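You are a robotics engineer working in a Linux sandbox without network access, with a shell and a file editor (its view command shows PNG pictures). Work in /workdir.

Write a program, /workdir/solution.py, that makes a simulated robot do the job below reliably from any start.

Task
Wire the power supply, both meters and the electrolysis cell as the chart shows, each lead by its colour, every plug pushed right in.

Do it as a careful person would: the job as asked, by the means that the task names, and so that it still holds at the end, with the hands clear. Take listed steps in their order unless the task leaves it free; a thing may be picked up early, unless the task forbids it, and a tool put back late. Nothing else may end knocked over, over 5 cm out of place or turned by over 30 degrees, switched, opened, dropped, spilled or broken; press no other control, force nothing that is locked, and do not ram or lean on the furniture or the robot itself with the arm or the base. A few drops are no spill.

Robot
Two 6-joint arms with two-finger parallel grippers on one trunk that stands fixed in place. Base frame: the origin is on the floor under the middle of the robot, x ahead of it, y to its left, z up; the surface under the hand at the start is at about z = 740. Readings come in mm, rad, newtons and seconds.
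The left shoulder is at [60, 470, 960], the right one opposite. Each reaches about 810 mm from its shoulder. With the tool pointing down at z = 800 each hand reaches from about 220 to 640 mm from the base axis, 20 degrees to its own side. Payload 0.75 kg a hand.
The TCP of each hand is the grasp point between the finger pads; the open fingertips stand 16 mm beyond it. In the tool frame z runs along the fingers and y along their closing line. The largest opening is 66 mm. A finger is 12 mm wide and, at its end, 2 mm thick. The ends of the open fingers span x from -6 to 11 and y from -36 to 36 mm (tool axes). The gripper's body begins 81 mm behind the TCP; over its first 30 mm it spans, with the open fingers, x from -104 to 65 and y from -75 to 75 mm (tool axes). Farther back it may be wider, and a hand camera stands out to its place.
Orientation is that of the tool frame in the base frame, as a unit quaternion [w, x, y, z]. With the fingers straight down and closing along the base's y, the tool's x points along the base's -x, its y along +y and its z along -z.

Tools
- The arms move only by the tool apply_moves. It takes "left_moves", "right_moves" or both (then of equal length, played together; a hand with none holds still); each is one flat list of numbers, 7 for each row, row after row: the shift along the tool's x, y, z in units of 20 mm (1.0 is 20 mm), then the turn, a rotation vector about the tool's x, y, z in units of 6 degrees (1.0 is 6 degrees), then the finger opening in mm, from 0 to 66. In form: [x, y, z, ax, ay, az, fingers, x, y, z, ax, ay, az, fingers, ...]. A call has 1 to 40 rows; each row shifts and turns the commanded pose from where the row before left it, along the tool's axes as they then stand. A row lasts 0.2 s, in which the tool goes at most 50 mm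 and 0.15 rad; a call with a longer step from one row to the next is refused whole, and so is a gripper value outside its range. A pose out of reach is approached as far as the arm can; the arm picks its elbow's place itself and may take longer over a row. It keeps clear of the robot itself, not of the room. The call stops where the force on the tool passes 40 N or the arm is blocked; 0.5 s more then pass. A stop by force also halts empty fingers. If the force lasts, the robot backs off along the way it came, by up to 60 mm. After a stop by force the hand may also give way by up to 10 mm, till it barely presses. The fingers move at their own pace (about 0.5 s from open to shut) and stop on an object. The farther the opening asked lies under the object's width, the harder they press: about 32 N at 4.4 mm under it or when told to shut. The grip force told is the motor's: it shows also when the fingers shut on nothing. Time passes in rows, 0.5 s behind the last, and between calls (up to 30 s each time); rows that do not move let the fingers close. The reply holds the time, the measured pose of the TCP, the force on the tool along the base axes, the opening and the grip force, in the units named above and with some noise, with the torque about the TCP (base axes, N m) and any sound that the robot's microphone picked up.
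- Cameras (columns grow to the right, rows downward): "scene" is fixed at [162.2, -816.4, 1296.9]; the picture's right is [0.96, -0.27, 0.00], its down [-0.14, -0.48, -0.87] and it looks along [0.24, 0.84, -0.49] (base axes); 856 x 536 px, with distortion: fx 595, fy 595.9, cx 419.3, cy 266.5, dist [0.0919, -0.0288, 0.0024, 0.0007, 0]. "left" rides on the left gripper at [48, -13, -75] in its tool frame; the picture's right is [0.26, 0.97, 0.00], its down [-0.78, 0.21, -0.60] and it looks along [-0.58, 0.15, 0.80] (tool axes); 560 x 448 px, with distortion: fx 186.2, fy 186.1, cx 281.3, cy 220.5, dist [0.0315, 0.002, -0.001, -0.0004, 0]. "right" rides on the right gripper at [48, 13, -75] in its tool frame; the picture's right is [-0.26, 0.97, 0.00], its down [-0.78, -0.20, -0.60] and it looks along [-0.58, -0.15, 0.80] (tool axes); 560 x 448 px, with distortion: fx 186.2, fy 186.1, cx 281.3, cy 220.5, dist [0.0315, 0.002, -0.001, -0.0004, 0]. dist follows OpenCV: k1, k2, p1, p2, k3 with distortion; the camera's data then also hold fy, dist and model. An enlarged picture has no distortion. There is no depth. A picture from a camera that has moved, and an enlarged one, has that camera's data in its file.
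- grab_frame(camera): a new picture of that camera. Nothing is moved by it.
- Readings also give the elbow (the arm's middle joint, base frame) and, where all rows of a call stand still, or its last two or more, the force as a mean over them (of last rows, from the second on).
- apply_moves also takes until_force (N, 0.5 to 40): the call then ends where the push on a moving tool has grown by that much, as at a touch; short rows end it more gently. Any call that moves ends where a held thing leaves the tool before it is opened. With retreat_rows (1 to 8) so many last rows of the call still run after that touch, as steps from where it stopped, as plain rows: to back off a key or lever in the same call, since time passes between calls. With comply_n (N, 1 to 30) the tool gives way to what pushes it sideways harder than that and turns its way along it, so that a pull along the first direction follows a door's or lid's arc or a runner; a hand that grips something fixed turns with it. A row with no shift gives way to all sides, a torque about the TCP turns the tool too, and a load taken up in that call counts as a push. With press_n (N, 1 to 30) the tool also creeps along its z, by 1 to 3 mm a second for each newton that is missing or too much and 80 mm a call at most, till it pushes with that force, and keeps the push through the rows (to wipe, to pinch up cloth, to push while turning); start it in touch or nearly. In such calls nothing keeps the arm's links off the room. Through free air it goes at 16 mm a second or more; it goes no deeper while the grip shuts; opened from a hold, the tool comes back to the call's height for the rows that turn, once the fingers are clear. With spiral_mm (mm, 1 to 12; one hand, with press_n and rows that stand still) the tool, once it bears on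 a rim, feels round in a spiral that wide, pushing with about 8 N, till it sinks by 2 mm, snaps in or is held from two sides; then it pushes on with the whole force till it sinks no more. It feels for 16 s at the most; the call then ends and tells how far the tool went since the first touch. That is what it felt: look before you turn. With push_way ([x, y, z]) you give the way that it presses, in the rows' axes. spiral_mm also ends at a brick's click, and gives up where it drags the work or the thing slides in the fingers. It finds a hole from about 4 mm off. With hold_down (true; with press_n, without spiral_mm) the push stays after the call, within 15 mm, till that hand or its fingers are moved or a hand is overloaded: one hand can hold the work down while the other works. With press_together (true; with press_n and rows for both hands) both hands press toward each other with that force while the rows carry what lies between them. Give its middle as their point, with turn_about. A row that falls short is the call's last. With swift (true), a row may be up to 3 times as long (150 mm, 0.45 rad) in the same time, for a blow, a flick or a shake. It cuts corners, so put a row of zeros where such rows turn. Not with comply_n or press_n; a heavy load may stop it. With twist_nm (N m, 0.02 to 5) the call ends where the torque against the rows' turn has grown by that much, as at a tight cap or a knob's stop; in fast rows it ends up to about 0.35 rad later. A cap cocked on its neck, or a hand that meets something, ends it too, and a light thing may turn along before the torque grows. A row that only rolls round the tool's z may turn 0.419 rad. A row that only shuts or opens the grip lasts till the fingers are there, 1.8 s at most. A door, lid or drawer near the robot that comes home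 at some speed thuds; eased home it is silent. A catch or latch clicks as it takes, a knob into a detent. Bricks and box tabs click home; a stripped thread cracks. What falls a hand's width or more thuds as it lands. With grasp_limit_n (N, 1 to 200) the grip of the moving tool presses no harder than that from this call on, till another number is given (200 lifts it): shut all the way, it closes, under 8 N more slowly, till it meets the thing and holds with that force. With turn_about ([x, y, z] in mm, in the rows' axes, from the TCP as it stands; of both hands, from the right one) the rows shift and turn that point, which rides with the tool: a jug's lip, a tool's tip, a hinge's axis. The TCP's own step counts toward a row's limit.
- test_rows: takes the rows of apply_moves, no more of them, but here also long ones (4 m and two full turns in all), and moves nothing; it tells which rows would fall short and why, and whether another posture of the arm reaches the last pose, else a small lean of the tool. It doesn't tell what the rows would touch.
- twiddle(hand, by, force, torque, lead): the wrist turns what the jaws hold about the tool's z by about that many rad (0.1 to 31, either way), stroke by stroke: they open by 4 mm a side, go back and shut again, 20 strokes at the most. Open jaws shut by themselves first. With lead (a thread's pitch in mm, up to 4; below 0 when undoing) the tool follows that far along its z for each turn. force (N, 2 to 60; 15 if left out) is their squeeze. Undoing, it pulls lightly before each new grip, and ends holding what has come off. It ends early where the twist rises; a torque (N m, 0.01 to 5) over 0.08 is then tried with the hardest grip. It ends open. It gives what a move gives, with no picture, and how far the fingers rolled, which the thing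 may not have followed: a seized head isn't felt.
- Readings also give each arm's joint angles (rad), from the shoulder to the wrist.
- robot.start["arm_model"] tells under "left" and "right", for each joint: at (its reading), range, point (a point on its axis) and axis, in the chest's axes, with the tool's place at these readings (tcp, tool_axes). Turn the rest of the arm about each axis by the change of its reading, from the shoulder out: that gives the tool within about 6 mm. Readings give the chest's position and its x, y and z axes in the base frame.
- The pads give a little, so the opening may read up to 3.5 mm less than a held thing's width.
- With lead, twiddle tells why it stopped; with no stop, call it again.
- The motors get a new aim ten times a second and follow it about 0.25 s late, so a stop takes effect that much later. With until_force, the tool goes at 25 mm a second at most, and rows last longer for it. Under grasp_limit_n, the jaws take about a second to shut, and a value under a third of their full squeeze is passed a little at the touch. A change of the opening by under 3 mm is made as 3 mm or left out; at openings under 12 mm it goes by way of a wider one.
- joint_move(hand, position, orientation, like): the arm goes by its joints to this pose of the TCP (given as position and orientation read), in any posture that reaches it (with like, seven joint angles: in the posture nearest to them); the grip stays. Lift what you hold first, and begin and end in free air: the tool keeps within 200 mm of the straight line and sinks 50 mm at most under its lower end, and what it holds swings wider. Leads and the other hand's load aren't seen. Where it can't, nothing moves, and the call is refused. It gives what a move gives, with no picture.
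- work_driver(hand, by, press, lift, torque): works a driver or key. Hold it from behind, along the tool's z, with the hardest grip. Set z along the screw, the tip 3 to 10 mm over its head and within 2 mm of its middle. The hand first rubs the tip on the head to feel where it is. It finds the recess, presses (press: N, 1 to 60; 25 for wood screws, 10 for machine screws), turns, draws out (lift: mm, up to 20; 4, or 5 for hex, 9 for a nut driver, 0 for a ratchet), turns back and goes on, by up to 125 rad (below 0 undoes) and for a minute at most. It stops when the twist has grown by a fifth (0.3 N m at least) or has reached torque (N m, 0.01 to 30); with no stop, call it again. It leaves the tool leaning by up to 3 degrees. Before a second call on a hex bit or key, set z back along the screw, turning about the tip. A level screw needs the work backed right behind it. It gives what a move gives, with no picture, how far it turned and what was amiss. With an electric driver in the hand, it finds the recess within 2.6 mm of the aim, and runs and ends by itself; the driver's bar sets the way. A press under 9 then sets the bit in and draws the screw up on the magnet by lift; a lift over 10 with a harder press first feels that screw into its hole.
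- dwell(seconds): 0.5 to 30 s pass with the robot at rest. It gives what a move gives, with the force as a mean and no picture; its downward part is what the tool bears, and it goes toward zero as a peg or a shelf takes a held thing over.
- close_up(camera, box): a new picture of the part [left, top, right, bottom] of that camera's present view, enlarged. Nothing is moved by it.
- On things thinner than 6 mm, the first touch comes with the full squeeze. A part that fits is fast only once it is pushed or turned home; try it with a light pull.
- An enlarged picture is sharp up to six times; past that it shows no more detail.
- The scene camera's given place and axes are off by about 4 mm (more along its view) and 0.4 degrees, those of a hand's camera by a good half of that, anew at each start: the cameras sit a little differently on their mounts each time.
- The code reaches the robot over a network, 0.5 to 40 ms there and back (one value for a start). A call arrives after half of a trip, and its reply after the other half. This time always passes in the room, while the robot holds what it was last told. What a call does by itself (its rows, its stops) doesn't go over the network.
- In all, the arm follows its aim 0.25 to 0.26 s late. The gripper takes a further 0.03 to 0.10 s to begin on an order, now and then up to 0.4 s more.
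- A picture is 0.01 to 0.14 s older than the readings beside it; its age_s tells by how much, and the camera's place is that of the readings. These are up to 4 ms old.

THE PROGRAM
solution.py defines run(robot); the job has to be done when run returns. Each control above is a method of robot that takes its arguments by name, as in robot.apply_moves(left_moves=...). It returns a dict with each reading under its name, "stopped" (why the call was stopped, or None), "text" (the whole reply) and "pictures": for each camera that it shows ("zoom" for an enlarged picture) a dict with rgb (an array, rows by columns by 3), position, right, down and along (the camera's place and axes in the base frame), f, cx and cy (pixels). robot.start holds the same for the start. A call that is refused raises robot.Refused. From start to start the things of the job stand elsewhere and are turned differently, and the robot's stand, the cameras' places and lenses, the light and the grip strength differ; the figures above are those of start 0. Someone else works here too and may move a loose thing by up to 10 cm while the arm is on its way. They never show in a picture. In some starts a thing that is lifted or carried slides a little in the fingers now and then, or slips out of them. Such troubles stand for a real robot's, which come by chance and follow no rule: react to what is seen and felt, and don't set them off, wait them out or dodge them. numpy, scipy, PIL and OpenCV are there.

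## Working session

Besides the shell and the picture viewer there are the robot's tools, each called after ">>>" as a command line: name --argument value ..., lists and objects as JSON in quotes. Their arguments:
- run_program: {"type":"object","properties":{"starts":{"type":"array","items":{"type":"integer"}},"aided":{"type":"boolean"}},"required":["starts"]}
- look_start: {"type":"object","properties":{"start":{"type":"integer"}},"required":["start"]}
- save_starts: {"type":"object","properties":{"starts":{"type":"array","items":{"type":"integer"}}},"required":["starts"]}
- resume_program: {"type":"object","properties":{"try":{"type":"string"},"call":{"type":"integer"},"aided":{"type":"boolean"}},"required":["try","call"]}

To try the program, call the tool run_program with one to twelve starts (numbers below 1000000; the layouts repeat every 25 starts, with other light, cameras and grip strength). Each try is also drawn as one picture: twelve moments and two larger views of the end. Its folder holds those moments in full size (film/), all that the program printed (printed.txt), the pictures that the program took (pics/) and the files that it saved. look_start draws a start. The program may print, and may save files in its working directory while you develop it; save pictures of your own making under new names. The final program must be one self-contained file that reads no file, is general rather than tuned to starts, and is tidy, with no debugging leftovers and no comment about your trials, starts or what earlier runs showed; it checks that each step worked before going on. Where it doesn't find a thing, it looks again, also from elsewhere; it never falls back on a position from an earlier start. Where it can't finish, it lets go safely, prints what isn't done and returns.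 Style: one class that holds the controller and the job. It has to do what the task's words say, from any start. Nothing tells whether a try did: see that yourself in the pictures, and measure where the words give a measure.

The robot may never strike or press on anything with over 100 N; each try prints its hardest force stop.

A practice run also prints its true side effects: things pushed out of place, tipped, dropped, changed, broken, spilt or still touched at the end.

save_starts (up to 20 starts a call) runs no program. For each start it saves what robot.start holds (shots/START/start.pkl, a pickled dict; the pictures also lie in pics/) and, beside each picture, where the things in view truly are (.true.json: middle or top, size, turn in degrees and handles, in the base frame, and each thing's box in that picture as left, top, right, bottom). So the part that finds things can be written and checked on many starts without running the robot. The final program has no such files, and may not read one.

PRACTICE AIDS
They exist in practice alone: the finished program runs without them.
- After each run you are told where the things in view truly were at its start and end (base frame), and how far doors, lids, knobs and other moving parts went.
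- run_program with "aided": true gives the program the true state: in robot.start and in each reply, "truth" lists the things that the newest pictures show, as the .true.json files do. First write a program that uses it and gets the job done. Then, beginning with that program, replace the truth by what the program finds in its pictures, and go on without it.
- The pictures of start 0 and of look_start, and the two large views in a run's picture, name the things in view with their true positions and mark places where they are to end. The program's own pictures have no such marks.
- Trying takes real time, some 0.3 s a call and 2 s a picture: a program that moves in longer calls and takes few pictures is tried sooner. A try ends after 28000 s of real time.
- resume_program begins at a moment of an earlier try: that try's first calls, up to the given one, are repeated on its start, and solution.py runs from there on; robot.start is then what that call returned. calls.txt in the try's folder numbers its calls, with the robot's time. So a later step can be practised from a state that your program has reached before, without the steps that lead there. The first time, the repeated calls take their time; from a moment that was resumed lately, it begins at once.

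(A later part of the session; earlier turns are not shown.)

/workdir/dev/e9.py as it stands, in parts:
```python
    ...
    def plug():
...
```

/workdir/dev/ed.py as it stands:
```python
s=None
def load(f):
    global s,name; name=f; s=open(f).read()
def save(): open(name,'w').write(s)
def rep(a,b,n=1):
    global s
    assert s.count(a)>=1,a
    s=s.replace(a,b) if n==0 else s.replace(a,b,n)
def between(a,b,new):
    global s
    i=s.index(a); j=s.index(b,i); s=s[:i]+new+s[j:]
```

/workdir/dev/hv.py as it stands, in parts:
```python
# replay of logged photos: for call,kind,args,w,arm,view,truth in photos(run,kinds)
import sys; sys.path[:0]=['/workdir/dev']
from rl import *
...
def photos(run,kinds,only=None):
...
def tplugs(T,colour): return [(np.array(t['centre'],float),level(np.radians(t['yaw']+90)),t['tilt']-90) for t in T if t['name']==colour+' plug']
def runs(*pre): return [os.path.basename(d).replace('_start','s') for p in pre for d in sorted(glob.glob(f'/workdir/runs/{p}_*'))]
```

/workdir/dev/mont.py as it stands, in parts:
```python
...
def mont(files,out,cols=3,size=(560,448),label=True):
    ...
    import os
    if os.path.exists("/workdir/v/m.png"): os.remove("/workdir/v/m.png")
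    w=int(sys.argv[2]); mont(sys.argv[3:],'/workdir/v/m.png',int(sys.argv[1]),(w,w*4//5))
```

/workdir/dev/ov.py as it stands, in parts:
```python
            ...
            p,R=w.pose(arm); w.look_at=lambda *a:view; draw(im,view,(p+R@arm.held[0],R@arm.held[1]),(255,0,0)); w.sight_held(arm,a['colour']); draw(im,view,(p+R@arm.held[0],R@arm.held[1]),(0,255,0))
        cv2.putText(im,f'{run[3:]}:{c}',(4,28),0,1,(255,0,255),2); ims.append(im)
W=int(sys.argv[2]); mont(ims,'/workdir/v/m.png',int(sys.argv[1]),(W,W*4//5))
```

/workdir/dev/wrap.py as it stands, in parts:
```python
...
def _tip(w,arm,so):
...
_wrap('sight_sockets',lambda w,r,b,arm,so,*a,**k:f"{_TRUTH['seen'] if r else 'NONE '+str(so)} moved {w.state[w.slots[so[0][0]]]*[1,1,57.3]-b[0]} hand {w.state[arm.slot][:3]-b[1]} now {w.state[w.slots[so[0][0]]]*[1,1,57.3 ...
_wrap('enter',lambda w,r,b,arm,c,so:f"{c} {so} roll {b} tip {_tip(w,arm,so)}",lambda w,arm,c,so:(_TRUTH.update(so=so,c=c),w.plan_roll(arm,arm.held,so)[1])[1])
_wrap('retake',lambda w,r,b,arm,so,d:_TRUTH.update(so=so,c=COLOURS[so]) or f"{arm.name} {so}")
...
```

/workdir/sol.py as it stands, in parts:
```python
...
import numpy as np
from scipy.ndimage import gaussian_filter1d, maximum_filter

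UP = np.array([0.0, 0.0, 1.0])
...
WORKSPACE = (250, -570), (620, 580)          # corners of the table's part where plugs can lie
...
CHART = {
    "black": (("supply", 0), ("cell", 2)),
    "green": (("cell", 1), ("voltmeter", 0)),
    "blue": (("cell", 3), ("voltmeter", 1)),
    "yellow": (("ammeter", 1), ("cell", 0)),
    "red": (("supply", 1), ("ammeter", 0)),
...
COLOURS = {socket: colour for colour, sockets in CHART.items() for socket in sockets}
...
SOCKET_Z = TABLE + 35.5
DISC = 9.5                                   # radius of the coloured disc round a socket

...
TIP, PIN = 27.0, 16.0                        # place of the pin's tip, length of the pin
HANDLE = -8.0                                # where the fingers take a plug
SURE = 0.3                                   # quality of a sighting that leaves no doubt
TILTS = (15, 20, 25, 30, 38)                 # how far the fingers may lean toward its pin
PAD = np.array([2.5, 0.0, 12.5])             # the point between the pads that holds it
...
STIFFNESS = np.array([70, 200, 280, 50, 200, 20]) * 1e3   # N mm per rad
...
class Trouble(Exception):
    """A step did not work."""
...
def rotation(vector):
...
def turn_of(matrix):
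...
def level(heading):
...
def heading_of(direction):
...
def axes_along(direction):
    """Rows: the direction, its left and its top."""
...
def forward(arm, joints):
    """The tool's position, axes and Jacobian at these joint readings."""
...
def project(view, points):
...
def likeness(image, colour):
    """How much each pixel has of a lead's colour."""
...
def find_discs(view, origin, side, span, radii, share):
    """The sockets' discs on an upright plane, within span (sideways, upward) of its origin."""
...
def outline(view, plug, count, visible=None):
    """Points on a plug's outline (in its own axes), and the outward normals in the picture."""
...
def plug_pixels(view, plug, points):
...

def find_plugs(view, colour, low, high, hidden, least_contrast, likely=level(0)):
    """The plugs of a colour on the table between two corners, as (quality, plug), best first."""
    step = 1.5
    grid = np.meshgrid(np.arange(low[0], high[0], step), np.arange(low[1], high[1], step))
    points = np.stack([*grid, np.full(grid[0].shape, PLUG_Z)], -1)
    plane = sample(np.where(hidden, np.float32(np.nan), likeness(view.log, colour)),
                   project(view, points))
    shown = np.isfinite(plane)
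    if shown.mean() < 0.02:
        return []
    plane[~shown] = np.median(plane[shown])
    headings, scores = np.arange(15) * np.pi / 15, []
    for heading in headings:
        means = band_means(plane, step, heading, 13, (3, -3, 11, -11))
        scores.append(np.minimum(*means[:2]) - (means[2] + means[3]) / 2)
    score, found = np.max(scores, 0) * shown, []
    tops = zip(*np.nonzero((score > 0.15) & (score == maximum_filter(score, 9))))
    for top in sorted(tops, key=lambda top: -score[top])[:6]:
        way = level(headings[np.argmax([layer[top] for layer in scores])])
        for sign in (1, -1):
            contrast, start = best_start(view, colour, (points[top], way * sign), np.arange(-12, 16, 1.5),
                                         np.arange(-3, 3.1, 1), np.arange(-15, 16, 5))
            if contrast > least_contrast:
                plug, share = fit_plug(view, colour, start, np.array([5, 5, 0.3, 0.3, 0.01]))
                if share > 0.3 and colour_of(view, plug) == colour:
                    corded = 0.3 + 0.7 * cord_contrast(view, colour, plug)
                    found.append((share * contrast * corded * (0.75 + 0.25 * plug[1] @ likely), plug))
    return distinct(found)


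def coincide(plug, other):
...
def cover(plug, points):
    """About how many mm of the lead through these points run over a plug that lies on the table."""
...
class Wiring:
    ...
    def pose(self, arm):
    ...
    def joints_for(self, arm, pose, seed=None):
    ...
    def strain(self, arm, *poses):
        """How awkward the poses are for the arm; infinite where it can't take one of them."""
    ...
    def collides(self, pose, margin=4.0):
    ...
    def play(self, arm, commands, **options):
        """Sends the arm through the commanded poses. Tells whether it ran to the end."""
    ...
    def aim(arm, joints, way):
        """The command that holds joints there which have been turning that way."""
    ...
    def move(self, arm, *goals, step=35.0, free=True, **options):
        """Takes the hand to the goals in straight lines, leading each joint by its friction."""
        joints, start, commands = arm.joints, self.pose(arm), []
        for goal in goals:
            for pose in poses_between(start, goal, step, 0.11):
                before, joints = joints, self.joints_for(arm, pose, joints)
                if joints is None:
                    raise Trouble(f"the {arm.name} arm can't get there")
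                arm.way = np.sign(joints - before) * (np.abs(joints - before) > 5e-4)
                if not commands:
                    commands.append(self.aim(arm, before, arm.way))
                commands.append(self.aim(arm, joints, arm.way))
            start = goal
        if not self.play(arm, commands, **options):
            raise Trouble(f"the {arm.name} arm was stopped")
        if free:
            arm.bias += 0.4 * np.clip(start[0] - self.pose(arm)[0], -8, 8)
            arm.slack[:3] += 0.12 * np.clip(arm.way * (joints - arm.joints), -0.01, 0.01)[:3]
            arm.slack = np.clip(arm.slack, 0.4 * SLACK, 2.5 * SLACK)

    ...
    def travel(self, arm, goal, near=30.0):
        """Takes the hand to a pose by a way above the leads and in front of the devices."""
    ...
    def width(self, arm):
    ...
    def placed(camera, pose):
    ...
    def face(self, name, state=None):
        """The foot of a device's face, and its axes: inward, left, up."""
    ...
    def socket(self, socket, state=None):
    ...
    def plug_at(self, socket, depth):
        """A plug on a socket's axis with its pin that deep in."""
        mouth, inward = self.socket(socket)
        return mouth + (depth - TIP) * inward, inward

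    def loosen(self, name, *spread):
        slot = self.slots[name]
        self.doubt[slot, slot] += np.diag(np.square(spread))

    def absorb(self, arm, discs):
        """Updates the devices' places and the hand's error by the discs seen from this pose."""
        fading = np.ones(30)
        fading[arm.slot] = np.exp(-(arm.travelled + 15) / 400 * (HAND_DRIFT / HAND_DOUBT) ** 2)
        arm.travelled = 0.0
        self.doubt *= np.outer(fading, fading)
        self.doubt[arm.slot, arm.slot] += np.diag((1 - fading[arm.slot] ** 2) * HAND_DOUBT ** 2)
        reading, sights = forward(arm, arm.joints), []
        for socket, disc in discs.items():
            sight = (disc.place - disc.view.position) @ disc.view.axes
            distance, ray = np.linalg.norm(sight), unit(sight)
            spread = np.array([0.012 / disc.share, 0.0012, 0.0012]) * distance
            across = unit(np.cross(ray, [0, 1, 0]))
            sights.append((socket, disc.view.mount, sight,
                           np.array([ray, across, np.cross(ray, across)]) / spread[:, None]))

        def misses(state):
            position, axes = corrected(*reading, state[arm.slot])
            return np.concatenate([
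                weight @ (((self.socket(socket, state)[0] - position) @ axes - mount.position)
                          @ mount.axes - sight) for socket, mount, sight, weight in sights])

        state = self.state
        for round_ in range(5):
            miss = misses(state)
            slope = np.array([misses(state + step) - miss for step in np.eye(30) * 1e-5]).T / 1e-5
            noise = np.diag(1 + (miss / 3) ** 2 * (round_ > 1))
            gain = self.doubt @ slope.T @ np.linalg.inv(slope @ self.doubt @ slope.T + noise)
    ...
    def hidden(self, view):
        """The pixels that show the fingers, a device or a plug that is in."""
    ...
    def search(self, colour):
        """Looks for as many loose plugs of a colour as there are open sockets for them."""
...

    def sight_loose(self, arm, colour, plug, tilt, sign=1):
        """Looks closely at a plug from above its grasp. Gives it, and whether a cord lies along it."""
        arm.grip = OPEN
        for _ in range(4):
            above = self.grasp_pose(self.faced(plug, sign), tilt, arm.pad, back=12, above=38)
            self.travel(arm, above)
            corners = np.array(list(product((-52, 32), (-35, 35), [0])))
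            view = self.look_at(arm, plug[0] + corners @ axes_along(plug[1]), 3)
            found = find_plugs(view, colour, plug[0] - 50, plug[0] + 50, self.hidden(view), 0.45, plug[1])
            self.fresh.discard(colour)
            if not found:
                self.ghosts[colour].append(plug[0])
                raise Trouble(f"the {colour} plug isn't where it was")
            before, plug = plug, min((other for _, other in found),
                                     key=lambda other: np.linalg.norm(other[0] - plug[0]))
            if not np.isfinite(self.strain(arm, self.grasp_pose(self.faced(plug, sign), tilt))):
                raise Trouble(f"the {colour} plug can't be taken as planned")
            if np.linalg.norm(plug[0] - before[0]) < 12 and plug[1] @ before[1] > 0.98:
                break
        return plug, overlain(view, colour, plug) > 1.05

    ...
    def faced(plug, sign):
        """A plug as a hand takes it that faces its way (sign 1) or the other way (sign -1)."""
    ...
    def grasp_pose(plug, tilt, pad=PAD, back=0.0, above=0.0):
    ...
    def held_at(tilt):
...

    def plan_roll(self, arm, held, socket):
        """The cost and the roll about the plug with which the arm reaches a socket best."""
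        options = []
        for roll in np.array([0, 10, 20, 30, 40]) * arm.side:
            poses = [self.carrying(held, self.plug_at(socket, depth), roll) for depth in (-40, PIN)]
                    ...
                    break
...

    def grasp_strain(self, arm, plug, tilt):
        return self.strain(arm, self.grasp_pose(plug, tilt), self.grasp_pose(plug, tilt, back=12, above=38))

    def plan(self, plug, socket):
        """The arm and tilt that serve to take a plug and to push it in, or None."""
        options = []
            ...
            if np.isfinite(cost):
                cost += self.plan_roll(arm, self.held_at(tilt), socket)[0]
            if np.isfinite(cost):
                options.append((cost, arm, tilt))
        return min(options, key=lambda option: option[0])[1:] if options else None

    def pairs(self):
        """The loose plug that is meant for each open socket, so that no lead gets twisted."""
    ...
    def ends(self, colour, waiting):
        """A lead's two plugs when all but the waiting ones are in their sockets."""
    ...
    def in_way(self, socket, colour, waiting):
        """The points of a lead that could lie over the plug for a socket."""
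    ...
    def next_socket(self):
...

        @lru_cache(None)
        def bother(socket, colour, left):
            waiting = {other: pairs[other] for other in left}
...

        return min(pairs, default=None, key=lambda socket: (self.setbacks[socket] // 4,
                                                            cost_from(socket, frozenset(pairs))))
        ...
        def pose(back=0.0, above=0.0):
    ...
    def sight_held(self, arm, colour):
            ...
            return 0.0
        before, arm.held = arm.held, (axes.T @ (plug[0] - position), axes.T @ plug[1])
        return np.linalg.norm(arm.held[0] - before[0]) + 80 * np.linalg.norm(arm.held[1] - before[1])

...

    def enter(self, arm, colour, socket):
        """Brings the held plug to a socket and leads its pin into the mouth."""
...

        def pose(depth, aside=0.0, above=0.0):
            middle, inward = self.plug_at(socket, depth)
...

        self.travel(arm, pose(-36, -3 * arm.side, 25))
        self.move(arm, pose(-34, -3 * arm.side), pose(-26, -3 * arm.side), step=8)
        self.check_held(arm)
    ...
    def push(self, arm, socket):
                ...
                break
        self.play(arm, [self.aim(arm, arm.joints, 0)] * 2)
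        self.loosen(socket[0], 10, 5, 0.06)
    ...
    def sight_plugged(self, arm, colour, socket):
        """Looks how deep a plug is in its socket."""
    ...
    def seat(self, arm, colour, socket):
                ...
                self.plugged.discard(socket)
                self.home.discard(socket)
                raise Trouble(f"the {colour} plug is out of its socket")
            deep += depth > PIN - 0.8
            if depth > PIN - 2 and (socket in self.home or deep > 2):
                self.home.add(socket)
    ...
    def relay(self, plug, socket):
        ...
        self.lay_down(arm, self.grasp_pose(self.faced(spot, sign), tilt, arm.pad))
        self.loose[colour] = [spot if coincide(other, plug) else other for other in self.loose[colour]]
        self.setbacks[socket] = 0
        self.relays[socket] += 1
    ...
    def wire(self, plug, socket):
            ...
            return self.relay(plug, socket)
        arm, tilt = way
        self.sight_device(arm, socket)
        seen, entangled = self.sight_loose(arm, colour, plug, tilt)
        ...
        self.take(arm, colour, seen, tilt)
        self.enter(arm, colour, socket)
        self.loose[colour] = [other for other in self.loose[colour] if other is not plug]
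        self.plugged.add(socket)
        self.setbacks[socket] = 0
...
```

```bash
cd /workdir && cat > dev/t17.py <<'E'
# table of pushes
import sys,re,glob
for f in sorted(sum([glob.glob(f'/workdir/runs/{r}*/log.txt') for r in sys.argv[1].split(',')],[])):
    rows=[]; arm='?'; ent=None; n=0
    L=open(f).read().split('\n')
    for i,l in enumerate(L):
        m=re.search(r'\] (take|retake) (\w+)',l)
        if m: arm=m[2][0]; kind=m[1]
        if re.search(r'\] (enter|retake) ',l): ent=i
        m=re.search(r"\[(\d+) .*push \('(\w+)', (\d)\) calls (\d+) snapped (\w+)",l)
        if m and kind=='take':
            P=[x for x in L[ent-4:i] if ' play tip' in x and 'true' in x]
            def g(x):
                a=re.search(r'tip \[(.*?)\] h(\S+) F.*?true \[(.*?)\] h(\S+) p(\S+)( true \[(.*?)\] (\S+))?',x)
                return a and (a[1].split(),a[4],a[5],a[7] and a[7].split(),a[8])
            a,b=g(P[0]),g(P[-1]); d=next((x for x in L[i:] if 'sight_plugged' in x),'depth ?').split('depth ')[1].split()[0]
            if not a or not b or not a[3]: continue
            if len(sys.argv)>2 or m[5]=='False': print(f.split('/')[-2][9:],m[1],arm,m[2][:4],m[3],'n',m[4],m[5][0],'d',d,'| dev yaw',a[4],'->',b[4],'slid %.0f,%.0f'%(float(b[3][0])-float(a[3][0]),float(b[3][1])-float(a[3][1])),'| plug h',a[1],'->',b[1],'p',b[2],'tip',' '.join(b[0]))
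E
python3 dev/t17.py 020 all | awk '{print}' | cut -c1-130
```

```text
10 90 l supp 1 n 7 T d 15.5 | dev yaw 2 -> 3 slid 2,-1 | plug h 3 -> 3 p -2 tip 19. -0.5 0.2
10 147 l amme 0 n 8 F d None | dev yaw -1 -> -10 slid 8,17 | plug h -1 -> 0 p 1 tip 18.6 17.6 -2.
10 207 r volt 0 n 11 T d 16.4 | dev yaw 0 -> 0 slid 14,-7 | plug h 0 -> 0 p -3 tip 27.3 -7.9 -0.9
10 277 l supp 0 n 10 F d 10.5 | dev yaw 3 -> 0 slid 4,6 | plug h 3 -> 1 p -2 tip 19.9 6.1 -0.9
10 348 r cell 2 n 7 T d 15.6 | dev yaw 0 -> 0 slid 1,0 | plug h 0 -> 1 p -2 tip 17.5 -0.9 -0.1
10 404 r volt 1 n 8 F d 7.3 | dev yaw 0 -> 0 slid 1,0 | plug h 0 -> 0 p -5 tip 12.9 -1.2 0.4
10 498 r cell 1 n 9 F d 8.9 | dev yaw 0 -> 0 slid -1,0 | plug h 0 -> 1 p -2 tip 12.7 -0.6 -1.5
11 87 l amme 1 n 6 T d 14.6 | dev yaw 1 -> -1 slid 14,16 | plug h 2 -> 3 p -1 tip 23.2 15.3 2.1
11 152 l supp 0 n 12 F d 8.5 | dev yaw 1 -> -3 slid 6,9 | plug h 2 -> -1 p -4 tip 20.7 10. -0.
11 232 l cell 1 n 8 T d 15.8 | dev yaw -3 -> 0 slid 7,-5 | plug h -2 -> 2 p -3 tip 25.6 -4. -0.6
11 288 l cell 0 n 8 F d 11.3 | dev yaw 0 -> 0 slid 0,1 | plug h 1 -> 0 p -3 tip 14.2 0.5 -0.6
11 362 l amme 0 n 7 T d 16.5 | dev yaw -1 -> 0 slid 1,-1 | plug h 1 -> -1 p -2 tip 18.4 -0.4 -0.7
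11 416 l supp 1 n 10 F d 9.6 | dev yaw -4 -> 0 slid 5,-7 | plug h -4 -> -1 p -2 tip 19.8 -5.4 -1.
11 486 r cell 2 n 4 T d 16.8 | dev yaw 0 -> 0 slid 0,-1 | plug h -1 -> -1 p -1 tip 18. -0.8 -1.4
11 543 r volt 0 n 9 T d 16.1 | dev yaw 4 -> 0 slid 15,-2 | plug h 4 -> -2 p -1 tip 28.9 -2.8 -2.2
11 593 r volt 1 n 5 T d 15.7 | dev yaw 0 -> 1 slid -1,-3 | plug h 0 -> 1 p -2 tip 16.2 -2.9 -1.4
17 90 l cell 1 n 9 F d 14.5 | dev yaw 3 -> 3 slid 0,0 | plug h 4 -> 4 p -2 tip 12.5 -0. -0.1
17 160 l cell 0 n 6 T d 16.2 | dev yaw -2 -> -2 slid 0,0 | plug h -2 -> -2 p -2 tip 18.6 0.7 -0.2
17 210 l amme 1 n 6 F d 10.6 | dev yaw -1 -> -1 slid 22,9 | plug h -1 -> -1 p 0 tip 27.2 8.9 1.4
17 282 l amme 0 n 8 T d 15.5 | dev yaw 0 -> 0 slid 0,1 | plug h 0 -> 1 p -1 tip 21.3 1.5 1.2
17 337 l supp 1 n 12 F d 9.7 | dev yaw 2 -> 4 slid 4,-3 | plug h 2 -> 2 p -2 tip 29.3 -5. 3.7
17 416 l supp 0 n 9 F d 9.4 | dev yaw 2 -> 0 slid 3,4 | plug h 3 -> 2 p -1 tip 15.2 2.6 -0.6
17 489 r cell 2 n 7 T d 16.1 | dev yaw -2 -> 0 slid 3,-3 | plug h -2 -> 1 p -2 tip 22.4 -3.1 0.4
17 541 r volt 1 n 7 T d 15.9 | dev yaw -7 -> 0 slid 8,-15 | plug h -6 -> 0 p 2 tip 25. -13. -3.7
17 593 r cell 3 n 6 T d 16.6 | dev yaw 0 -> 0 slid 0,0 | plug h 0 -> 1 p -1 tip 17.8 -0.3 -1.4
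17 695 r volt 0 n 9 F d 11.4 | dev yaw 1 -> 0 slid 2,0 | plug h -1 -> -1 p -2 tip 17.5 -0.1 -0.7
19 91 l supp 0 n 11 F d 9.3 | dev yaw 5 -> 1 slid 6,9 | plug h 4 -> 0 p -4 tip 18.9 9. 0.5
19 164 r cell 2 n 5 T d 15.8 | dev yaw 0 -> 0 slid 1,0 | plug h -1 -> -1 p -1 tip 17.6 -0.1 0.1
19 217 r cell 1 n 7 T d 15.3 | dev yaw 0 -> 0 slid 0,0 | plug h 1 -> 0 p -2 tip 20.4 -1.1 -0.3
19 276 r volt 0 n 9 F d 10.3 | dev yaw 0 -> 0 slid 20,-9 | plug h 1 -> 1 p -4 tip 26.5 -11.1 0.4
19 376 l amme 1 n 9 T d 16.0 | dev yaw 0 -> 0 slid 1,1 | plug h 0 -> 0 p -3 tip 19.1 1.6 2.2
19 465 r volt 1 n 8 F d 8.5 | dev yaw 0 -> 0 slid 0,0 | plug h 0 -> 1 p -3 tip 14.6 -0.4 -0.5
19 593 r cell 3 n 5 T d 13.9 | dev yaw -1 -> 0 slid 1,-2 | plug h 2 -> 0 p -1 tip 21.2 -2. -2.2
19 781 l cell 0 n 5 T d 15.3 | dev yaw 0 -> 0 slid 0,0 | plug h 1 -> 0 p -1 tip 15.5 -0.3 1.
19 834 l supp 1 n 8 T d 16.5 | dev yaw -2 -> 0 slid 3,-3 | plug h -2 -> 0 p -2 tip 22.8 -3.4 0.4
19 886 l amme 0 n 8 T d 16.1 | dev yaw 0 -> 0 slid 1,0 | plug h 0 -> 0 p -2 tip 19.4 0. 2.1
20 86 r cell 1 n 5 T d 16.0 | dev yaw 0 -> 0 slid 1,0 | plug h 0 -> -1 p -1 tip 17.5 0.2 -0.3
20 142 l cell 0 n 6 T d 14.9 | dev yaw 0 -> 0 slid 0,0 | plug h 1 -> 0 p -2 tip 15.7 -0.2 0.5
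20 192 l amme 1 n 6 T d 16.5 | dev yaw 1 -> -1 slid 8,9 | plug h 1 -> 0 p -2 tip 25.9 8.1 -1.
20 253 l supp 0 n 9 F d 7.7 | dev yaw 0 -> -2 slid 2,4 | plug h 0 -> 0 p -5 tip 15.5 3.9 -0.4
20 324 r cell 2 n 6 T d 16.7 | dev yaw 0 -> 0 slid 0,0 | plug h 0 -> 0 p -2 tip 18. -1.2 -0.4
20 377 r volt 0 n 8 F d 11.2 | dev yaw 4 -> 1 slid 19,-5 | plug h 4 -> -1 p -1 tip 27.9 -6.8 -0.5
20 449 r volt 1 n 9 T d 16.0 | dev yaw 0 -> 0 slid 0,-1 | plug h 0 -> 0 p -3 tip 17. -0.8 2.3
20 576 r cell 3 n 5 T d 14.8 | dev yaw 0 -> 0 slid 0,0 | plug h -1 -> 1 p -2 tip 17.2 -0.3 -0.2
20 633 l supp 1 n 9 F d 7.5 | dev yaw -2 -> 0 slid 3,-4 | plug h -2 -> -1 p -6 tip 14.6 -2.3 0.2
20 702 l amme 0 n 5 T d 13.4 | dev yaw -1 -> 0 slid 2,0 | plug h -1 -> 0 p -2 tip 18.5 1. 0.4
23 95 r cell 1 n 13 F d 10.3 | dev yaw 4 -> 0 slid 10,5 | plug h 4 -> 1 p -2 tip 29.7 3.2 -1.4
23 174 l supp 0 n 11 T d 15.8 | dev yaw 4 -> 0 slid 8,9 | plug h 5 -> 0 p -4 tip 27.2 6.5 -0.5
23 230 r volt 0 n 7 T d 16.7 | dev yaw 4 -> 0 slid 6,6 | plug h 4 -> -1 p -2 tip 27.3 4.1 -0.9
23 281 r cell 2 n 4 T d 16.6 | dev yaw 0 -> 0 slid 0,0 | plug h 0 -> 0 p 0 tip 16.6 0.6 0.2
23 333 r volt 1 n 8 F d 9.2 | dev yaw 0 -> 0 slid 0,0 | plug h 0 -> 1 p -3 tip 17.7 -0.2 0.4
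23 497 r cell 0 n 5 T d 16.8 | dev yaw 0 -> 0 slid 0,0 | plug h 0 -> 0 p -1 tip 15.9 0.2 0.9
```

```bash
cd /workdir && cat > dev/t18.py <<'E'
# per-stroke pitch, z and tip in pushes
import sys,re,glob
for f in sorted(sum([glob.glob(f'/workdir/runs/{r}*/log.txt') for r in sys.argv[1].split(',')],[])):
    L=open(f).read().split('\n')
    for i,l in enumerate(L):
        m=re.search(r'\] (take|retake) (\w+)',l)
        if m: arm=m[2][0]; kind=m[1]
        if re.search(r'\] (enter|retake) ',l): ent=i
        m=re.search(r"\[(\d+) .*push \('(\w+)', (\d)\) calls (\d+) snapped (\w+)",l)
        if m and kind=='take' and (len(sys.argv)>2 or m[5]=='False'):
            o=[]
            for x in [x for x in L[ent-3:i] if ' play tip' in x and 'true' in x]:
                a=re.search(r'tip \[(.*?)\] h(\S+) F \[(.*?)\].*?true \[(.*?)\] h(\S+) p(\S+)( true \[(.*?)\] (\S+))?',x)
                if a and a[8]:
                    t=[float(v) for v in a[4].split(',')]; o.append(f"{t[0]+27-float(a[8].split()[0]):.0f}/{a[6]}/{int(a[5])-int(a[9])}/{t[2]-775:.0f}")
            print(f.split('/')[-2][9:],m[1],arm,m[2][:3]+m[3],m[5][0],' '.join(o))
E
echo "depth/pitch/yawdiff/z"; python3 dev/t18.py 020 | cut -c1-190
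```

```text
depth/pitch/yawdiff/z
10 147 l amm0 F 2/-1/0/1 4/-1/1/0 8/0/11/0 9/2/10/-1 9/1/9/-1 9/1/10/0 10/1/9/0 9/1/10/1 8/1/9/1 8/1/10/0
10 277 l sup0 F -0/0/0/1 2/0/0/0 5/-1/0/1 8/-3/0/1 8/-4/1/1 8/-4/1/1 9/-4/2/2 10/-3/1/1 10/-3/1/1 11/-3/1/1 11/-3/1/1 11/-2/1/1
10 404 r vol1 F 2/-2/0/1 2/-2/0/1 7/-4/0/2 8/-5/1/2 8/-5/0/2 8/-5/0/2 8/-5/0/2 8/-5/0/2 8/-5/0/2 9/-5/0/3
10 498 r cel1 F 1/-2/0/1 1/-2/0/1 5/-2/0/1 7/-3/0/1 8/-3/0/1 9/-3/0/2 9/-4/0/2 9/-4/0/2 9/-3/0/1 10/-2/0/1 11/-2/1/1
11 152 l sup0 F 1/-1/1/1 3/-1/1/1 5/-3/1/1 8/-5/1/2 9/-4/1/1 9/-3/1/1 9/-4/1/1 9/-3/2/1 11/-4/2/1
11 288 l cel0 F 1/0/1/2 3/-1/1/0 9/-4/1/1 9/-3/1/1 10/-3/1/1 11/-2/0/1 11/-3/0/1 11/-2/0/1 12/-3/0/1 12/-3/0/1
11 416 l sup1 F 2/-1/0/1 3/-1/0/1 8/-2/0/1 9/-2/-1/1 10/-2/-1/1 10/-3/-1/1 9/-3/-1/1 10/-3/-1/1 11/-3/-1/1 11/-3/-1/1 11/-3/-1/1 11/-2/-1/1
17 90 l cel1 F -1/0/0/0 -1/0/1/0 7/-3/-1/1 9/-3/2/1 9/-2/1/1
17 210 l amm1 F 2/0/0/0 3/0/0/0 3/1/5/3 3/1/4/3 3/0/0/3
17 337 l sup1 F 3/0/1/0 5/0/1/0 10/-4/0/1 10/-3/1/1 12/-2/0/1 12/-3/0/1 12/-2/-1/1 13/-2/-1/1 13/-2/-1/1 13/-2/-2/1 12/-2/-2/1 12/-2/-2/1
17 416 l sup0 F 3/0/1/0 3/0/1/0 7/-4/1/1 8/-4/1/1 9/-4/2/1 9/-4/2/2 9/-3/2/1 9/-3/3/1 10/-2/2/1 10/-3/2/1 10/-1/2/1
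17 695 r vol0 F 0/-1/-2/2 1/-1/-2/1 3/-1/0/3 10/-2/-1/2 10/-3/-2/1 10/-3/-2/1 10/-3/-2/1 11/-3/-3/1 12/-3/-2/1 12/-3/-1/1 12/-2/-1/1
19 91 l sup0 F 1/-1/-1/1 1/-1/-1/1 4/-2/-2/1 7/-3/-2/1 8/-3/-2/1 8/-3/-2/1 8/-3/-2/1 9/-4/-1/2
19 276 r vol0 F 2/0/1/1 3/-1/1/0 2/0/-5/4 2/-2/-2/1 5/-4/1/2
19 465 r vol1 F 2/-2/0/1 2/-2/0/1 9/-3/0/1 9/-3/0/1 9/-3/0/1 10/-3/0/1 10/-3/1/1 10/-3/1/1 11/-3/1/2 11/-3/1/1
20 253 l sup0 F 2/-1/0/1 2/-1/0/1 5/-2/0/1 6/-3/0/1 7/-6/0/2 8/-6/1/2 9/-6/2/3 9/-5/2/2 9/-5/2/2 9/-5/2/2 9/-5/2/2
20 377 r vol0 F -1/-1/0/2 -0/-1/0/1 1/-1/-4/3 1/-1/-3/4 3/-1/-4/2 4/-1/-2/2
20 633 l sup1 F 1/0/0/1 1/0/0/1 4/-2/-1/1 5/-3/-1/1 6/-3/0/1 7/-5/0/2 8/-6/-1/2 8/-6/-1/3 8/-6/-1/2 8/-6/-1/2 8/-6/-1/2
23 95 r cel1 F -1/-1/0/1 -1/-1/0/1 4/-6/0/3 4/-6/0/3 7/-5/1/2 9/-3/2/1 9/-4/0/1 9/-4/1/1 10/-3/0/1 12/-2/0/1 12/-2/1/1 12/-2/1/1 12/-2/1/1
23 333 r vol1 F 1/0/0/1 2/0/0/0 7/-4/1/2 8/-5/1/2 9/-3/1/1 10/-2/1/1 11/-3/1/1 11/-3/1/2 11/-3/1/2 11/-3/1/2
```

```bash
cd /workdir && cat > dev/t19.py <<'E'
# overlays for sight_plugged
import sys; sys.path[:0]=['/workdir/dev']
from hv import *
from mont import mont
def draw(im,view,plug,col):
    for p in plug_pixels(view,plug,outline(view,plug,90)[0]): cv2.circle(im,(int(p[0]*8),int(p[1]*8)),10,col,-1,cv2.LINE_AA,3)
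ims=[]
fp=sol.fit_plug; last=[None]
def spy(*a,**k): last[0]=fp(*a,**k); return last[0]
sol.fit_plug=spy
for x in sys.argv[3:]:
    run,cs=x.split(':')
    for c,kind,a,w,arm,view,T in photos(run,('sight_plugged',),[int(c) for c in cs.split(',')]):
        im=np.ascontiguousarray((255*(view.rgb[...,::-1]/255)**0.6).astype(np.uint8))
        w.sight_device=lambda *a:None; w.look_at=lambda *a:view
        d=w.sight_plugged(arm,a['colour'],a['socket']); draw(im,view,last[0][0],(255,0,255))
        m,i=w.socket(a['socket']); 
        for t in np.arange(36)*np.pi/18:
            p=project(view,m+DISC*(np.cos(t)*axes_along(i)[1]+np.sin(t)*UP)); cv2.circle(im,(int(p[0]*8),int(p[1]*8)),10,(0,255,255),-1,cv2.LINE_AA,3)
        print(c,d,np.round(last[0][0][0]-w.plug_at(a['socket'],PIN)[0],1),last[0][1])
        cv2.putText(im,f'{run[3:]}:{c}',(4,28),0,1,(255,0,255),2); ims.append(im)
W=int(sys.argv[2]); mont(ims,'/workdir/v/m.png',int(sys.argv[1]),(W,W*4//5))
E
python3 dev/t19.py 3 533 020s19:598,895,1062; grep -E "^\[(89[0-5]|59[4-8]|10(5[3-9]|6[0-2])) .*sight_sock" runs/020_start19/log.txt | cut -c1-200
```

```text
598 13.85928275827591 [-2.2  1.5 -0.3] 0.7875
895 13.348670815032353 [-2.7 -0.1 -0.3] 0.9375
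1062 14.12635402549986 [-1.9 -1.2 -0.3] 0.95
[597 713s] sight_sockets [('cel', 2, 0.76), ('cel', 3, 0.78)] moved [ 0.6 -3.   0.4] hand [ 0.   0.2 -0.2] now [538.8 -55.7   1.4] true [536. -54.] 0
[890 1045s] sight_sockets [('amm', 0, 0.6), ('amm', 1, 0.76)] moved [0.4 0.9 0.9] hand [-0.1 -0.   0.3] now [534.1 140.9   0.6] true [536. 138.] 0
[894 1051s] sight_sockets [('vol', 0, 0.76), ('vol', 1, 0.64)] moved [ 1.5 -0.3  0.4] hand [-1.6  0.5 -0.3] now [ 537.2 -239.5    1.6] true [ 536. -241.] 0
[1054 1236s] sight_sockets [('cel', 1, 0.69), ('cel', 2, 0.78), ('cel', 3, 0.75)] moved [-0.3  0.3 -0.4] hand [ 0.3 -0.5  0.4] now [536.4 -53.4   2. ] true [536. -53.] 0
[1057 1239s] sight_sockets [('cel', 0, 0.76), ('cel', 1, 0.76), ('cel', 2, 0.79)] moved [-0.2 -0.1 -1.2] hand [-1.5  0.  -1. ] now [536.2 -53.5   0.8] true [536. -53.] 0
[1061 1247s] sight_sockets [('cel', 0, 0.76), ('cel', 1, 0.76)] moved [ 0.3  0.5 -0.1] hand [-0.6 -1.  -0.5] now [536.5 -53.    0.8] true [536. -53.] 0
```

View /workdir/v/m.png

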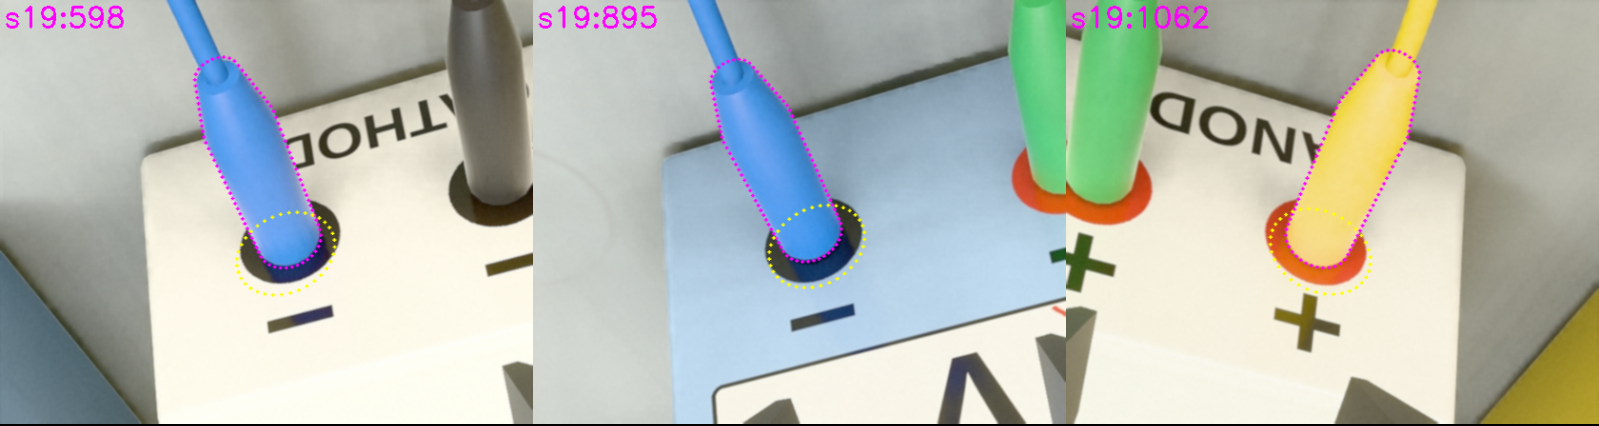

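```bash
cd /workdir && python3 - <<'E'
import sys; sys.path[:0]=['/workdir/dev']
from hv import *
L,F=load('020s19')
for c0 in (597,894,1061):
    R={c:(w,arm,v,a) for c,k,a,w,arm,v,T in photos('020s19',('sight_sockets','sight_plugged'),[c0,c0+1])}
    w,arm,v2,a=R[c0+1]; v1=w.placed(R[c0][2].mount,w.pose(arm)); so=a['socket']; m=w.socket(so)[0]
    for v,c in ((v1,c0),(v2,c0+1)):
        d=find_discs(v,m,w.face(so[0])[1][1],(6,6),(DISC,),0.3)[0]
        p=L[c][2]['pictures']['zoom']; print(c,'disc-centre',d.centre-m,'age',p.get('age_s'),'clock',L[c][2].get('clock'),np.round(p['position'],2).tolist())
E
python3 - <<'E'
import sys,pickle,glob
for f in sorted(glob.glob('/workdir/runs/020*/log.pkl')):
    L=pickle.load(open(f,'rb')); a=[o['pictures']['zoom'].get('age_s') for n,k,o in L if n=='close_up']; print(f[14:26],a[:8])
print(L[-1][2]['text'][:300] if L[-1][0]=='close_up' else '')
E
```

```text
597 disc-centre [-0.   0.1  0. ] age 0.131 clock None [384.8, -86.7, 918.8]
598 disc-centre [-0.   1.1 -2.5] age 0.117 clock None [384.9, -87.1, 918.1]
894 disc-centre [ 0.  -0.  -0.3] age 0.134 clock None [381.6, -223.6, 915.5]
895 disc-centre [ 0.  -0.5 -1.5] age 0.117 clock None [382.2, -223.3, 915.8]
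1061 disc-centre [ 0.  -0.1  0. ] age 0.129 clock None [388.2, -23.2, 915.0]
1062 disc-centre [ 0.  -1.1 -1.8] age 0.122 clock None [388.8, -23.2, 915.1]
020_start10/ [0.034, 0.038, 0.038, 0.044, 0.037, 0.024, 0.046, 0.049]
020_start11/ [0.047, 0.05, 0.032, 0.033, 0.022, 0.031, 0.035, 0.034]
020_start17/ [0.046, 0.039, 0.029, 0.046, 0.034, 0.052, 0.044, 0.022]
020_start19/ [0.121, 0.125, 0.123, 0.111, 0.122, 0.133, 0.128, 0.11]
020_start20/ [0.033, 0.018, 0.026, 0.038, 0.04, 0.023, 0.047, 0.019]
020_start23/ [0.127, 0.125, 0.129, 0.114, 0.132, 0.116, 0.128, 0.132]
3.05 times; it has an f, cx and cy of its own
```

```bash
cd /workdir && grep -E "^\[(29[5-9]|3[01][0-9]|32[0-3]|52[5-9]|5[34][0-9]) ?|TEXT (54[0-4]|63[0-4])" runs/020_start19/log.txt | grep -v -E "play|sight_sock" | cut -c1-330; grep -E "^\[(60[7-9]|6[123][0-9]) ?|TEXT (63[0-4])" runs/020_start10/log.txt | grep -v -E "play|sight_sock" | cut -c1-250; grep -h TEXT runs/020*/log.txt | sed 's/TEXT [0-9]*//; s/[0-9.]\+/N/g' | cut -c1-150 | sort | uniq -c | sort -rn | head -12
```

```text
[299 351s] sight_plugged green ('voltmeter', 0) depth 15.9 true [525.0, -216.0, 775.0] h-1 p0
[301 353s] search blue calls 2 [ 432.1 -251.6  745.9] h17.8 p-0.3 true [433.0, -253.0, 746.0] h17 p0 | [ 461.  -345.9  745.9] h17.3 p-0.2 true [462.0, -349.0, 746.0] h17 p0
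[305 360s] sight_loose blue [ 430.7 -253.4  745.7] h17.5 p-0.3 true [433.0, -253.0, 746.0] h17 p0 
[318 373s] set_grip {'grasp_limit_n': 15} pad [ 423.2 -252.9  742.7] F [-4.1, -2.3, 5.7] w 10.6 14.3
[319 374s] set_grip {'grasp_limit_n': 200} pad [ 423.3 -252.7  742.7] F [-3.2, -2.9, 5.5] w 10.6 30.5
[321 376s] sight_held [ 405.8 -258.   775. ] h17.1 p-0.5 true [403.0, -258.0, 777.0] h16 p0 change [-5.1  0.6  0.6] [0.  0.2 0.1] pad [ 2.  -0.9 11.4]
[321 376s] take right blue tilt 15 width 10.6 grip 30.5
[321] TROUBLE the socket is out of this arm's reach
[525 630s] sight_loose yellow [411.6 -65.  746.1] h-65.8 p0.1 true [412.0, -64.0, 752.0] h-63 p11 OVERLAIN
[525 630s] plan_relay ('cell', 0) right tilt 25 sign 1 from [411.6 -65.  746.1] h-65.8 p0.1 to [405.6 -20.  746. ] h0.0 p0.0
[528 639s] sight_loose yellow [414.2 -67.2 746.2] h-67.0 p0.1 true [412.0, -64.0, 752.0] h-63 p11 
[542 653s] set_grip {'grasp_limit_n': 15} pad [412.4 -61.  751.2] F [0.8, -7.0, 12.8] w 12.6 15.2
[543 654s] set_grip {'grasp_limit_n': 200} pad [411.8 -60.6 753. ] F [8.5, 8.5, 11.9] w 10.6 33.1
   TEXT 544 ['right hand out of reach, approached as far as the arm can: row 7 (row 7: joint 2 at its end (1 is at the shoulder); short by 10.0 mm and 0.0 rad)']
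[544] TROUBLE the right arm was stopped
[547 662s] search yellow calls 2 [424.4 -37.5 746. ] h-51.0 p0.0 true [421.0, -38.0, 754.0] h-56 p13
[549 665s] search blue calls 2 [ 447.8 -128.9  745.9] h34.4 p-0.2 true [448.0, -130.0, 746.0] h33 p-1
[607 752s] sight_loose blue [ 461.7 -249.1  746. ] h148.3 p0.1 true [473.0, -259.0, 746.0] h-13 p0 OVERLAIN
[630 774s] set_grip {'grasp_limit_n': 15} pad [ 468.5 -255.8  744.5] F [-6.0, -4.3, 13.6] w 11.0 13.7
[631 775s] set_grip {'grasp_limit_n': 200} pad [ 469.3 -254.9  744.6] F [-3.8, -1.8, 11.6] w 10.6 28.6
[633 777s] sight_held [ 478.5 -264.6  762.1] h149.0 p1.1 true [495.0, -272.0, 764.0] h-31 p0 change [0. 0. 0.] [0. 0. 0.] pad [ 2.9 -2.5 13.4]
[633 777s] take right blue tilt 25 width 10.6 grip 28.7
   TEXT 634 ['heard: thud']
[634] TROUBLE the right arm was stopped
     51     ['heard: snap']
      1     ['right hand out of reach, approached as far as the arm can: row N (row N: joint N at its end (N is at the shoulder); short by N mm and N rad)']
      1     ['heard: thud']
```

```bash
cd /workdir && cat > /tmp/e.py <<'E'
import sys; sys.path[:0]=['/workdir/dev']
import ed
ed.load('/workdir/sol.py')
ed.rep('import gaussian_filter1d, maximum_filter','import distance_transform_edt, gaussian_filter1d, maximum_filter')
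ed.rep('''def find_plugs(''','''def uncrossed(view, colour):
    """The view with the other coloured leads painted over by what is next to them."""
    tint = view.log - np.median(view.log[::8, ::8], (0, 1))
    foreign = np.any([likeness(tint, other) > 0.4 for other in set(CHART) - {colour, "black"}], 0)
    foreign = cv2.dilate(foreign.astype(np.uint8), np.ones((5, 5)))
    nearest = tuple(distance_transform_edt(foreign, return_distances=False, return_indices=True))
    return Record(**{**vars(view), "rgb": view.rgb[nearest], "log": view.log[nearest]})


def find_plugs(''')
ed.rep('''    step = 1.5
    grid = np.meshgrid''','''    step, view = 1.5, uncrossed(view, colour)
    grid = np.meshgrid''')
ed.rep('''        if not self.play(arm, commands, **options):
            raise Trouble(f"the {arm.name} arm was stopped")
        if free:''','''        if not self.play(arm, commands + commands[-1:] * 3, **options):
            raise Trouble(f"the {arm.name} arm was stopped")
        if free:''')
ed.rep('''        before, arm.held = arm.held, (axes.T @ (plug[0] - position), axes.T @ plug[1])
''','''        middle = plug[0] + NEARER * (view.position - plug[0])
        before, arm.held = arm.held, (axes.T @ (middle - position), axes.T @ plug[1])
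''')
ed.rep('''SURE = 0.3 ''','''NEARER = 0.025                               # a held plug is that much nearer than it looks
SURE = 0.3 ''')
ed.between('''        mouth, inward = self.socket(socket)
        heading, tip = heading_of(inward)''','''        self.play(arm, [self.aim(arm, arm.joints, 0)] * 2)''','''        mouth, inward = self.socket(socket)
        heading, tip = heading_of(inward), arm.held[0] + TIP * arm.held[1]
        axes = self.pose(arm)[1]
        axes = rotation(np.cross(axes @ arm.held[1], inward)) @ axes
        _, line, height = self.tip(arm, socket) - 0.6 * UP
        force, lift, twist, self.snapped = 6.0, 0.0, 0.0, False
        for stroke in range(20):
            position, now = self.pose(arm)
            depth, aside, _ = self.tip(arm, socket)
            point = np.r_[(position + now @ tip)[:2], mouth[2] + height]
            squared = max((depth - 13) / 150, (aside - line) / PIVOT * np.sign(heading))
            turn = -np.sign(heading) * np.clip(squared, 0, abs(heading))
            stray = aside - line - np.clip(aside - line, *sorted((0, PIVOT * heading)))
            goal = rotation(UP * turn) @ axes
            if stroke:
                lift = np.clip(lift + 0.8 * (point - goal @ tip - position)[2], -6, 6)
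                twist = np.clip(twist + 0.6 * turn_of(goal @ now.T)[2], -0.06, 0.06)
            goal = rotation(UP * twist) @ goal
            joints = self.joints_for(arm, (point + 2 * inward + lift * UP - goal @ tip, goal), arm.joints)
            if joints is None:
                break
            jacobian = forward(arm, joints)[2]
            way = np.sign(np.linalg.lstsq(jacobian, np.r_[inward, 0, 0, 0], rcond=None)[0])
            rock = (force - 6) * np.array([0, 0.16 * (-1) ** stroke, 0.28])
            loads = (np.outer([0.7, 1, 1, 1, 0.6], [force, -np.clip(0.5 * stray, -3, 3), 0])
                     + np.outer([0, 1, -1, 0, 0], rock))
            self.play(arm, [
                self.aim(arm, joints + jacobian.T @ np.r_[load, np.cross(goal @ tip, load)] / STIFFNESS, way)
                for load in loads @ axes_along(level(heading + turn))])
            if self.depth(arm, socket) < depth + 2:
                force += 2.5
            if self.snapped or force > 27 or self.depth(arm, socket) > 38 or self.width(arm) < 7:
                break
''')
ed.rep('''DISC = 9.5 ''','''PIVOT = 115.0                                # a pushed device turns about a point so far behind
DISC = 9.5 ''')
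ed.rep('''        """The arm and tilt that serve to take a plug and to push it in, or None."""''','''        """The arm, tilt and roll that serve to take a plug and to push it in, or None."""''')
ed.rep('''                cost += self.plan_roll(arm, self.held_at(tilt), socket)[0]
            if np.isfinite(cost):
                options.append((cost, arm, tilt))
''','''                further, roll = self.plan_roll(arm, tilt, socket)
                if np.isfinite(further):
                    options.append((cost + further, arm, tilt, roll))
''')
ed.rep('''    def plan_roll(self, arm, held, socket):
        """The cost and the roll about the plug with which the arm reaches a socket best."""
        options = []
''','''    def plan_roll(self, arm, tilt, socket):
        """The cost and the roll about the plug with which the arm reaches a socket best."""
        held, options = self.held_at(tilt), []
''')
ed.rep('self.plan_roll(arm, self.held_at(tilt), socket)','self.plan_roll(arm, tilt, socket)',0)
ed.rep('''        return self.strain(arm, self.grasp_pose(plug, tilt), self.grasp_pose(plug, tilt, back=12, above=38))''',
'''        return self.strain(arm, *(self.grasp_pose(plug, tilt, PAD, back, above)
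                                  for back, above in ((0, 0), (12, 38), (28, 10))))''')
ed.between('''    def enter(self, arm, colour, socket):''','''        def pose(depth, aside''','''    def enter(self, arm, colour, socket, roll):
        """Brings the held plug to a socket and leads its pin into the mouth."""
''')
ed.rep('''        self.travel(arm, pose(-36, -3 * arm.side, 25))
''','''        if self.collides(pose(PIN), 0):
            raise Trouble(f"the {colour} plug is held so that the hand would touch the {socket[0]}")
        self.travel(arm, pose(-36, -3 * arm.side, 25))
''')
ed.rep('''        arm, tilt = way
''','''        arm, tilt, roll = way
''')
ed.rep('self.enter(arm, colour, socket)','self.enter(arm, colour, socket, roll)')
ed.rep('''            self.fresh.discard(colour)
            if not found:
''','''            if not found:
                self.fresh.discard(colour)
''')
ed.rep('''            if not np.isfinite(self.strain(arm, self.grasp_pose(self.faced(plug, sign), tilt))):''','''            self.replace(colour, before, [plug])
            if not np.isfinite(self.strain(arm, self.grasp_pose(self.faced(plug, sign), tilt))):''')
ed.rep('''    def sight_loose(''','''    def replace(self, colour, plug, plugs):
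        self.loose[colour] = [other for other in self.loose[colour] if other is not plug] + plugs

    def sight_loose(''')
ed.rep('''        self.loose[colour] = [spot if coincide(other, plug) else other for other in self.loose[colour]]
''','''        self.replace(colour, seen, [spot])
''')
ed.rep('''        self.loose[colour] = [other for other in self.loose[colour] if other is not plug]
        self.plugged.add''','''        self.replace(colour, seen, [])
        self.plugged.add''')
ed.rep('''                self.home.discard(socket)
                raise Trouble(f"the {colour} plug is out''','''                self.home.discard(socket)
                self.loose[colour].append(self.plug_at(socket, -20))
                self.fresh.clear()
                raise Trouble(f"the {colour} plug is out''')
ed.between('''        @lru_cache(None)
        def bother(''','''        return min(pairs, default=None''','''        def waiting(left):
            return {socket: pairs[socket] for socket in left}

        @lru_cache(None)
        def covered(socket, colour, left):
            return cover(pairs[socket], self.in_way(socket, colour, waiting(left))) ** 2 / 30

        @lru_cache(None)
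        def span(colour, left):
            return np.linalg.norm(np.subtract(*(plug[0] for plug in self.ends(colour, waiting(left)))))

        @lru_cache(None)
        def cost_from(socket, left):
            own, rest = COLOURS[socket], left - {socket}
            lying = {colour: left.intersection(CHART[colour]) for colour in CHART}
            cost = sum(covered(socket, colour, lying[colour]) * (0.3 if len(lying[colour]) == 2 else 1)
                       for colour in CHART)
            if len(lying[own]) == 2:
                cost += 0.15 * abs(span(own, lying[own] - {socket}) - span(own, lying[own]) - 30)
                cost += sum(covered(other, own, lying[own]) for other in left - lying[own])
            return cost + min((cost_from(other, rest) for other in rest), default=0)

''')
ed.save()
ed.load('/workdir/dev/wrap.py')
ed.rep('''lambda w,r,b,arm,c,so:f"{c} {so} roll {b} tip {_tip(w,arm,so)}",lambda w,arm,c,so:(_TRUTH.update(so=so,c=c),w.plan_roll(arm,arm.held,so)[1])[1])''','''lambda w,r,b,arm,c,so,ro:f"{c} {so} roll {ro} tip {_tip(w,arm,so)}",lambda w,arm,c,so,ro:_TRUTH.update(so=so,c=c))''')
ed.save()
E
python3 /tmp/e.py; python3 -m py_compile sol.py; cat > dev/t20.py <<'E'
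# finder on close looks + overviews: error table
import sys,time; sys.path[:0]=['/workdir/dev']
from hv import *
from multiprocessing import Pool
def one(run):
    out=[]
    for c,k,a,w,arm,v,T in photos(run,('take','sight_loose','overview')):
        col=a['colour']; TP=[p for p in tplugs(T,col) if p[0][2]<765]
        if isinstance(w.plugged,dict): w.plugged=set(w.plugged)
        if k=='overview':
            low,high=np.clip([[a['x']-130,a['y']-170],[a['x']+130,a['y']+170]],*WORKSPACE); f=find_plugs(v,col,low,high,w.hidden(v),0.38)
            vis=[p for p in TP if np.all(p[0][:2]>low+25) and np.all(p[0][:2]<high-25) and np.all(abs(project(v,p[0])-[280,224])<[250,200]) and not w.hidden(v)[tuple(project(v,p[0])[::-1].astype(int))]]
        else:
            p=a['plug']; f=find_plugs(v,col,p[0]-50,p[0]+50,w.hidden(v),0.45,p[1]); vis=[t for t in TP if np.linalg.norm(t[0]-p[0])<22 and t[1]@p[1]>0.7]
        good=lambda p,t:np.linalg.norm(p[0]-t[0])<18 and p[1]@t[1]>0.985
        for t in vis:
            q=[q for q,p in f if good(p,t)]; out.append((run,c,k[0],col,'T',q[0] if q else 0))
        for q,p in f:
            if not any(good(p,t) for t in TP): out.append((run,c,k[0],col,'F',q))
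    return out
if __name__=='__main__':
    R=sum(Pool(6).map(one,runs(*sys.argv[1].split(','))),[])
    for k in 'sto':
        t=np.array([r[5] for r in R if r[2]==k and r[4]=='T']); f=np.array([r[5] for r in R if r[2]==k and r[4]=='F'])
        if len(t): print(k,'true',len(t),'missed',(t==0).sum(),'weak',((t>0)&(t<0.3)).sum(),'| false',len(f),'>.15',(f>.15).sum(),'>.3',(f>.3).sum())
    print('missed',' '.join(f"{r[0][1:]}:{r[1]}{r[2]}{r[3][:3]}" for r in R if r[4]=='T' and r[5]==0)[:900])
    print('false',' '.join(f"{r[0][1:]}:{r[1]}{r[2]}{r[3][:3]}{r[5]:.2f}" for r in R if r[4]=='F' and r[5]>.2)[:900])
E
nproc; time python3 dev/t20.py 019,020
```

```text
2
s true 86 missed 2 weak 10 | false 8 >.15 2 >.3 0
t true 48 missed 0 weak 1 | false 6 >.15 0 >.3 0
o true 328 missed 18 weak 24 | false 126 >.15 9 >.3 0
missed 19s11:188ogre 19s11:194ogre 19s11:267ogre 19s11:269ogre 19s11:272ogre 19s11:289ogre 20s10:217ogre 20s10:448ogre 20s10:525oblu 20s10:527oblu 20s10:575oblu 20s10:648sblu 20s10:656sblu 20s11:667oblu 20s11:711oblu 20s11:755oblu 20s11:799oblu 20s11:843oblu 20s11:887oblu 20s11:931oblu
false 19s11:363ogre0.24 19s11:377ogre0.23 19s11:392ogre0.24 20s10:656sblu0.21
real	4m59.856s
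user	9m20.544s
sys	0m11.133s
```

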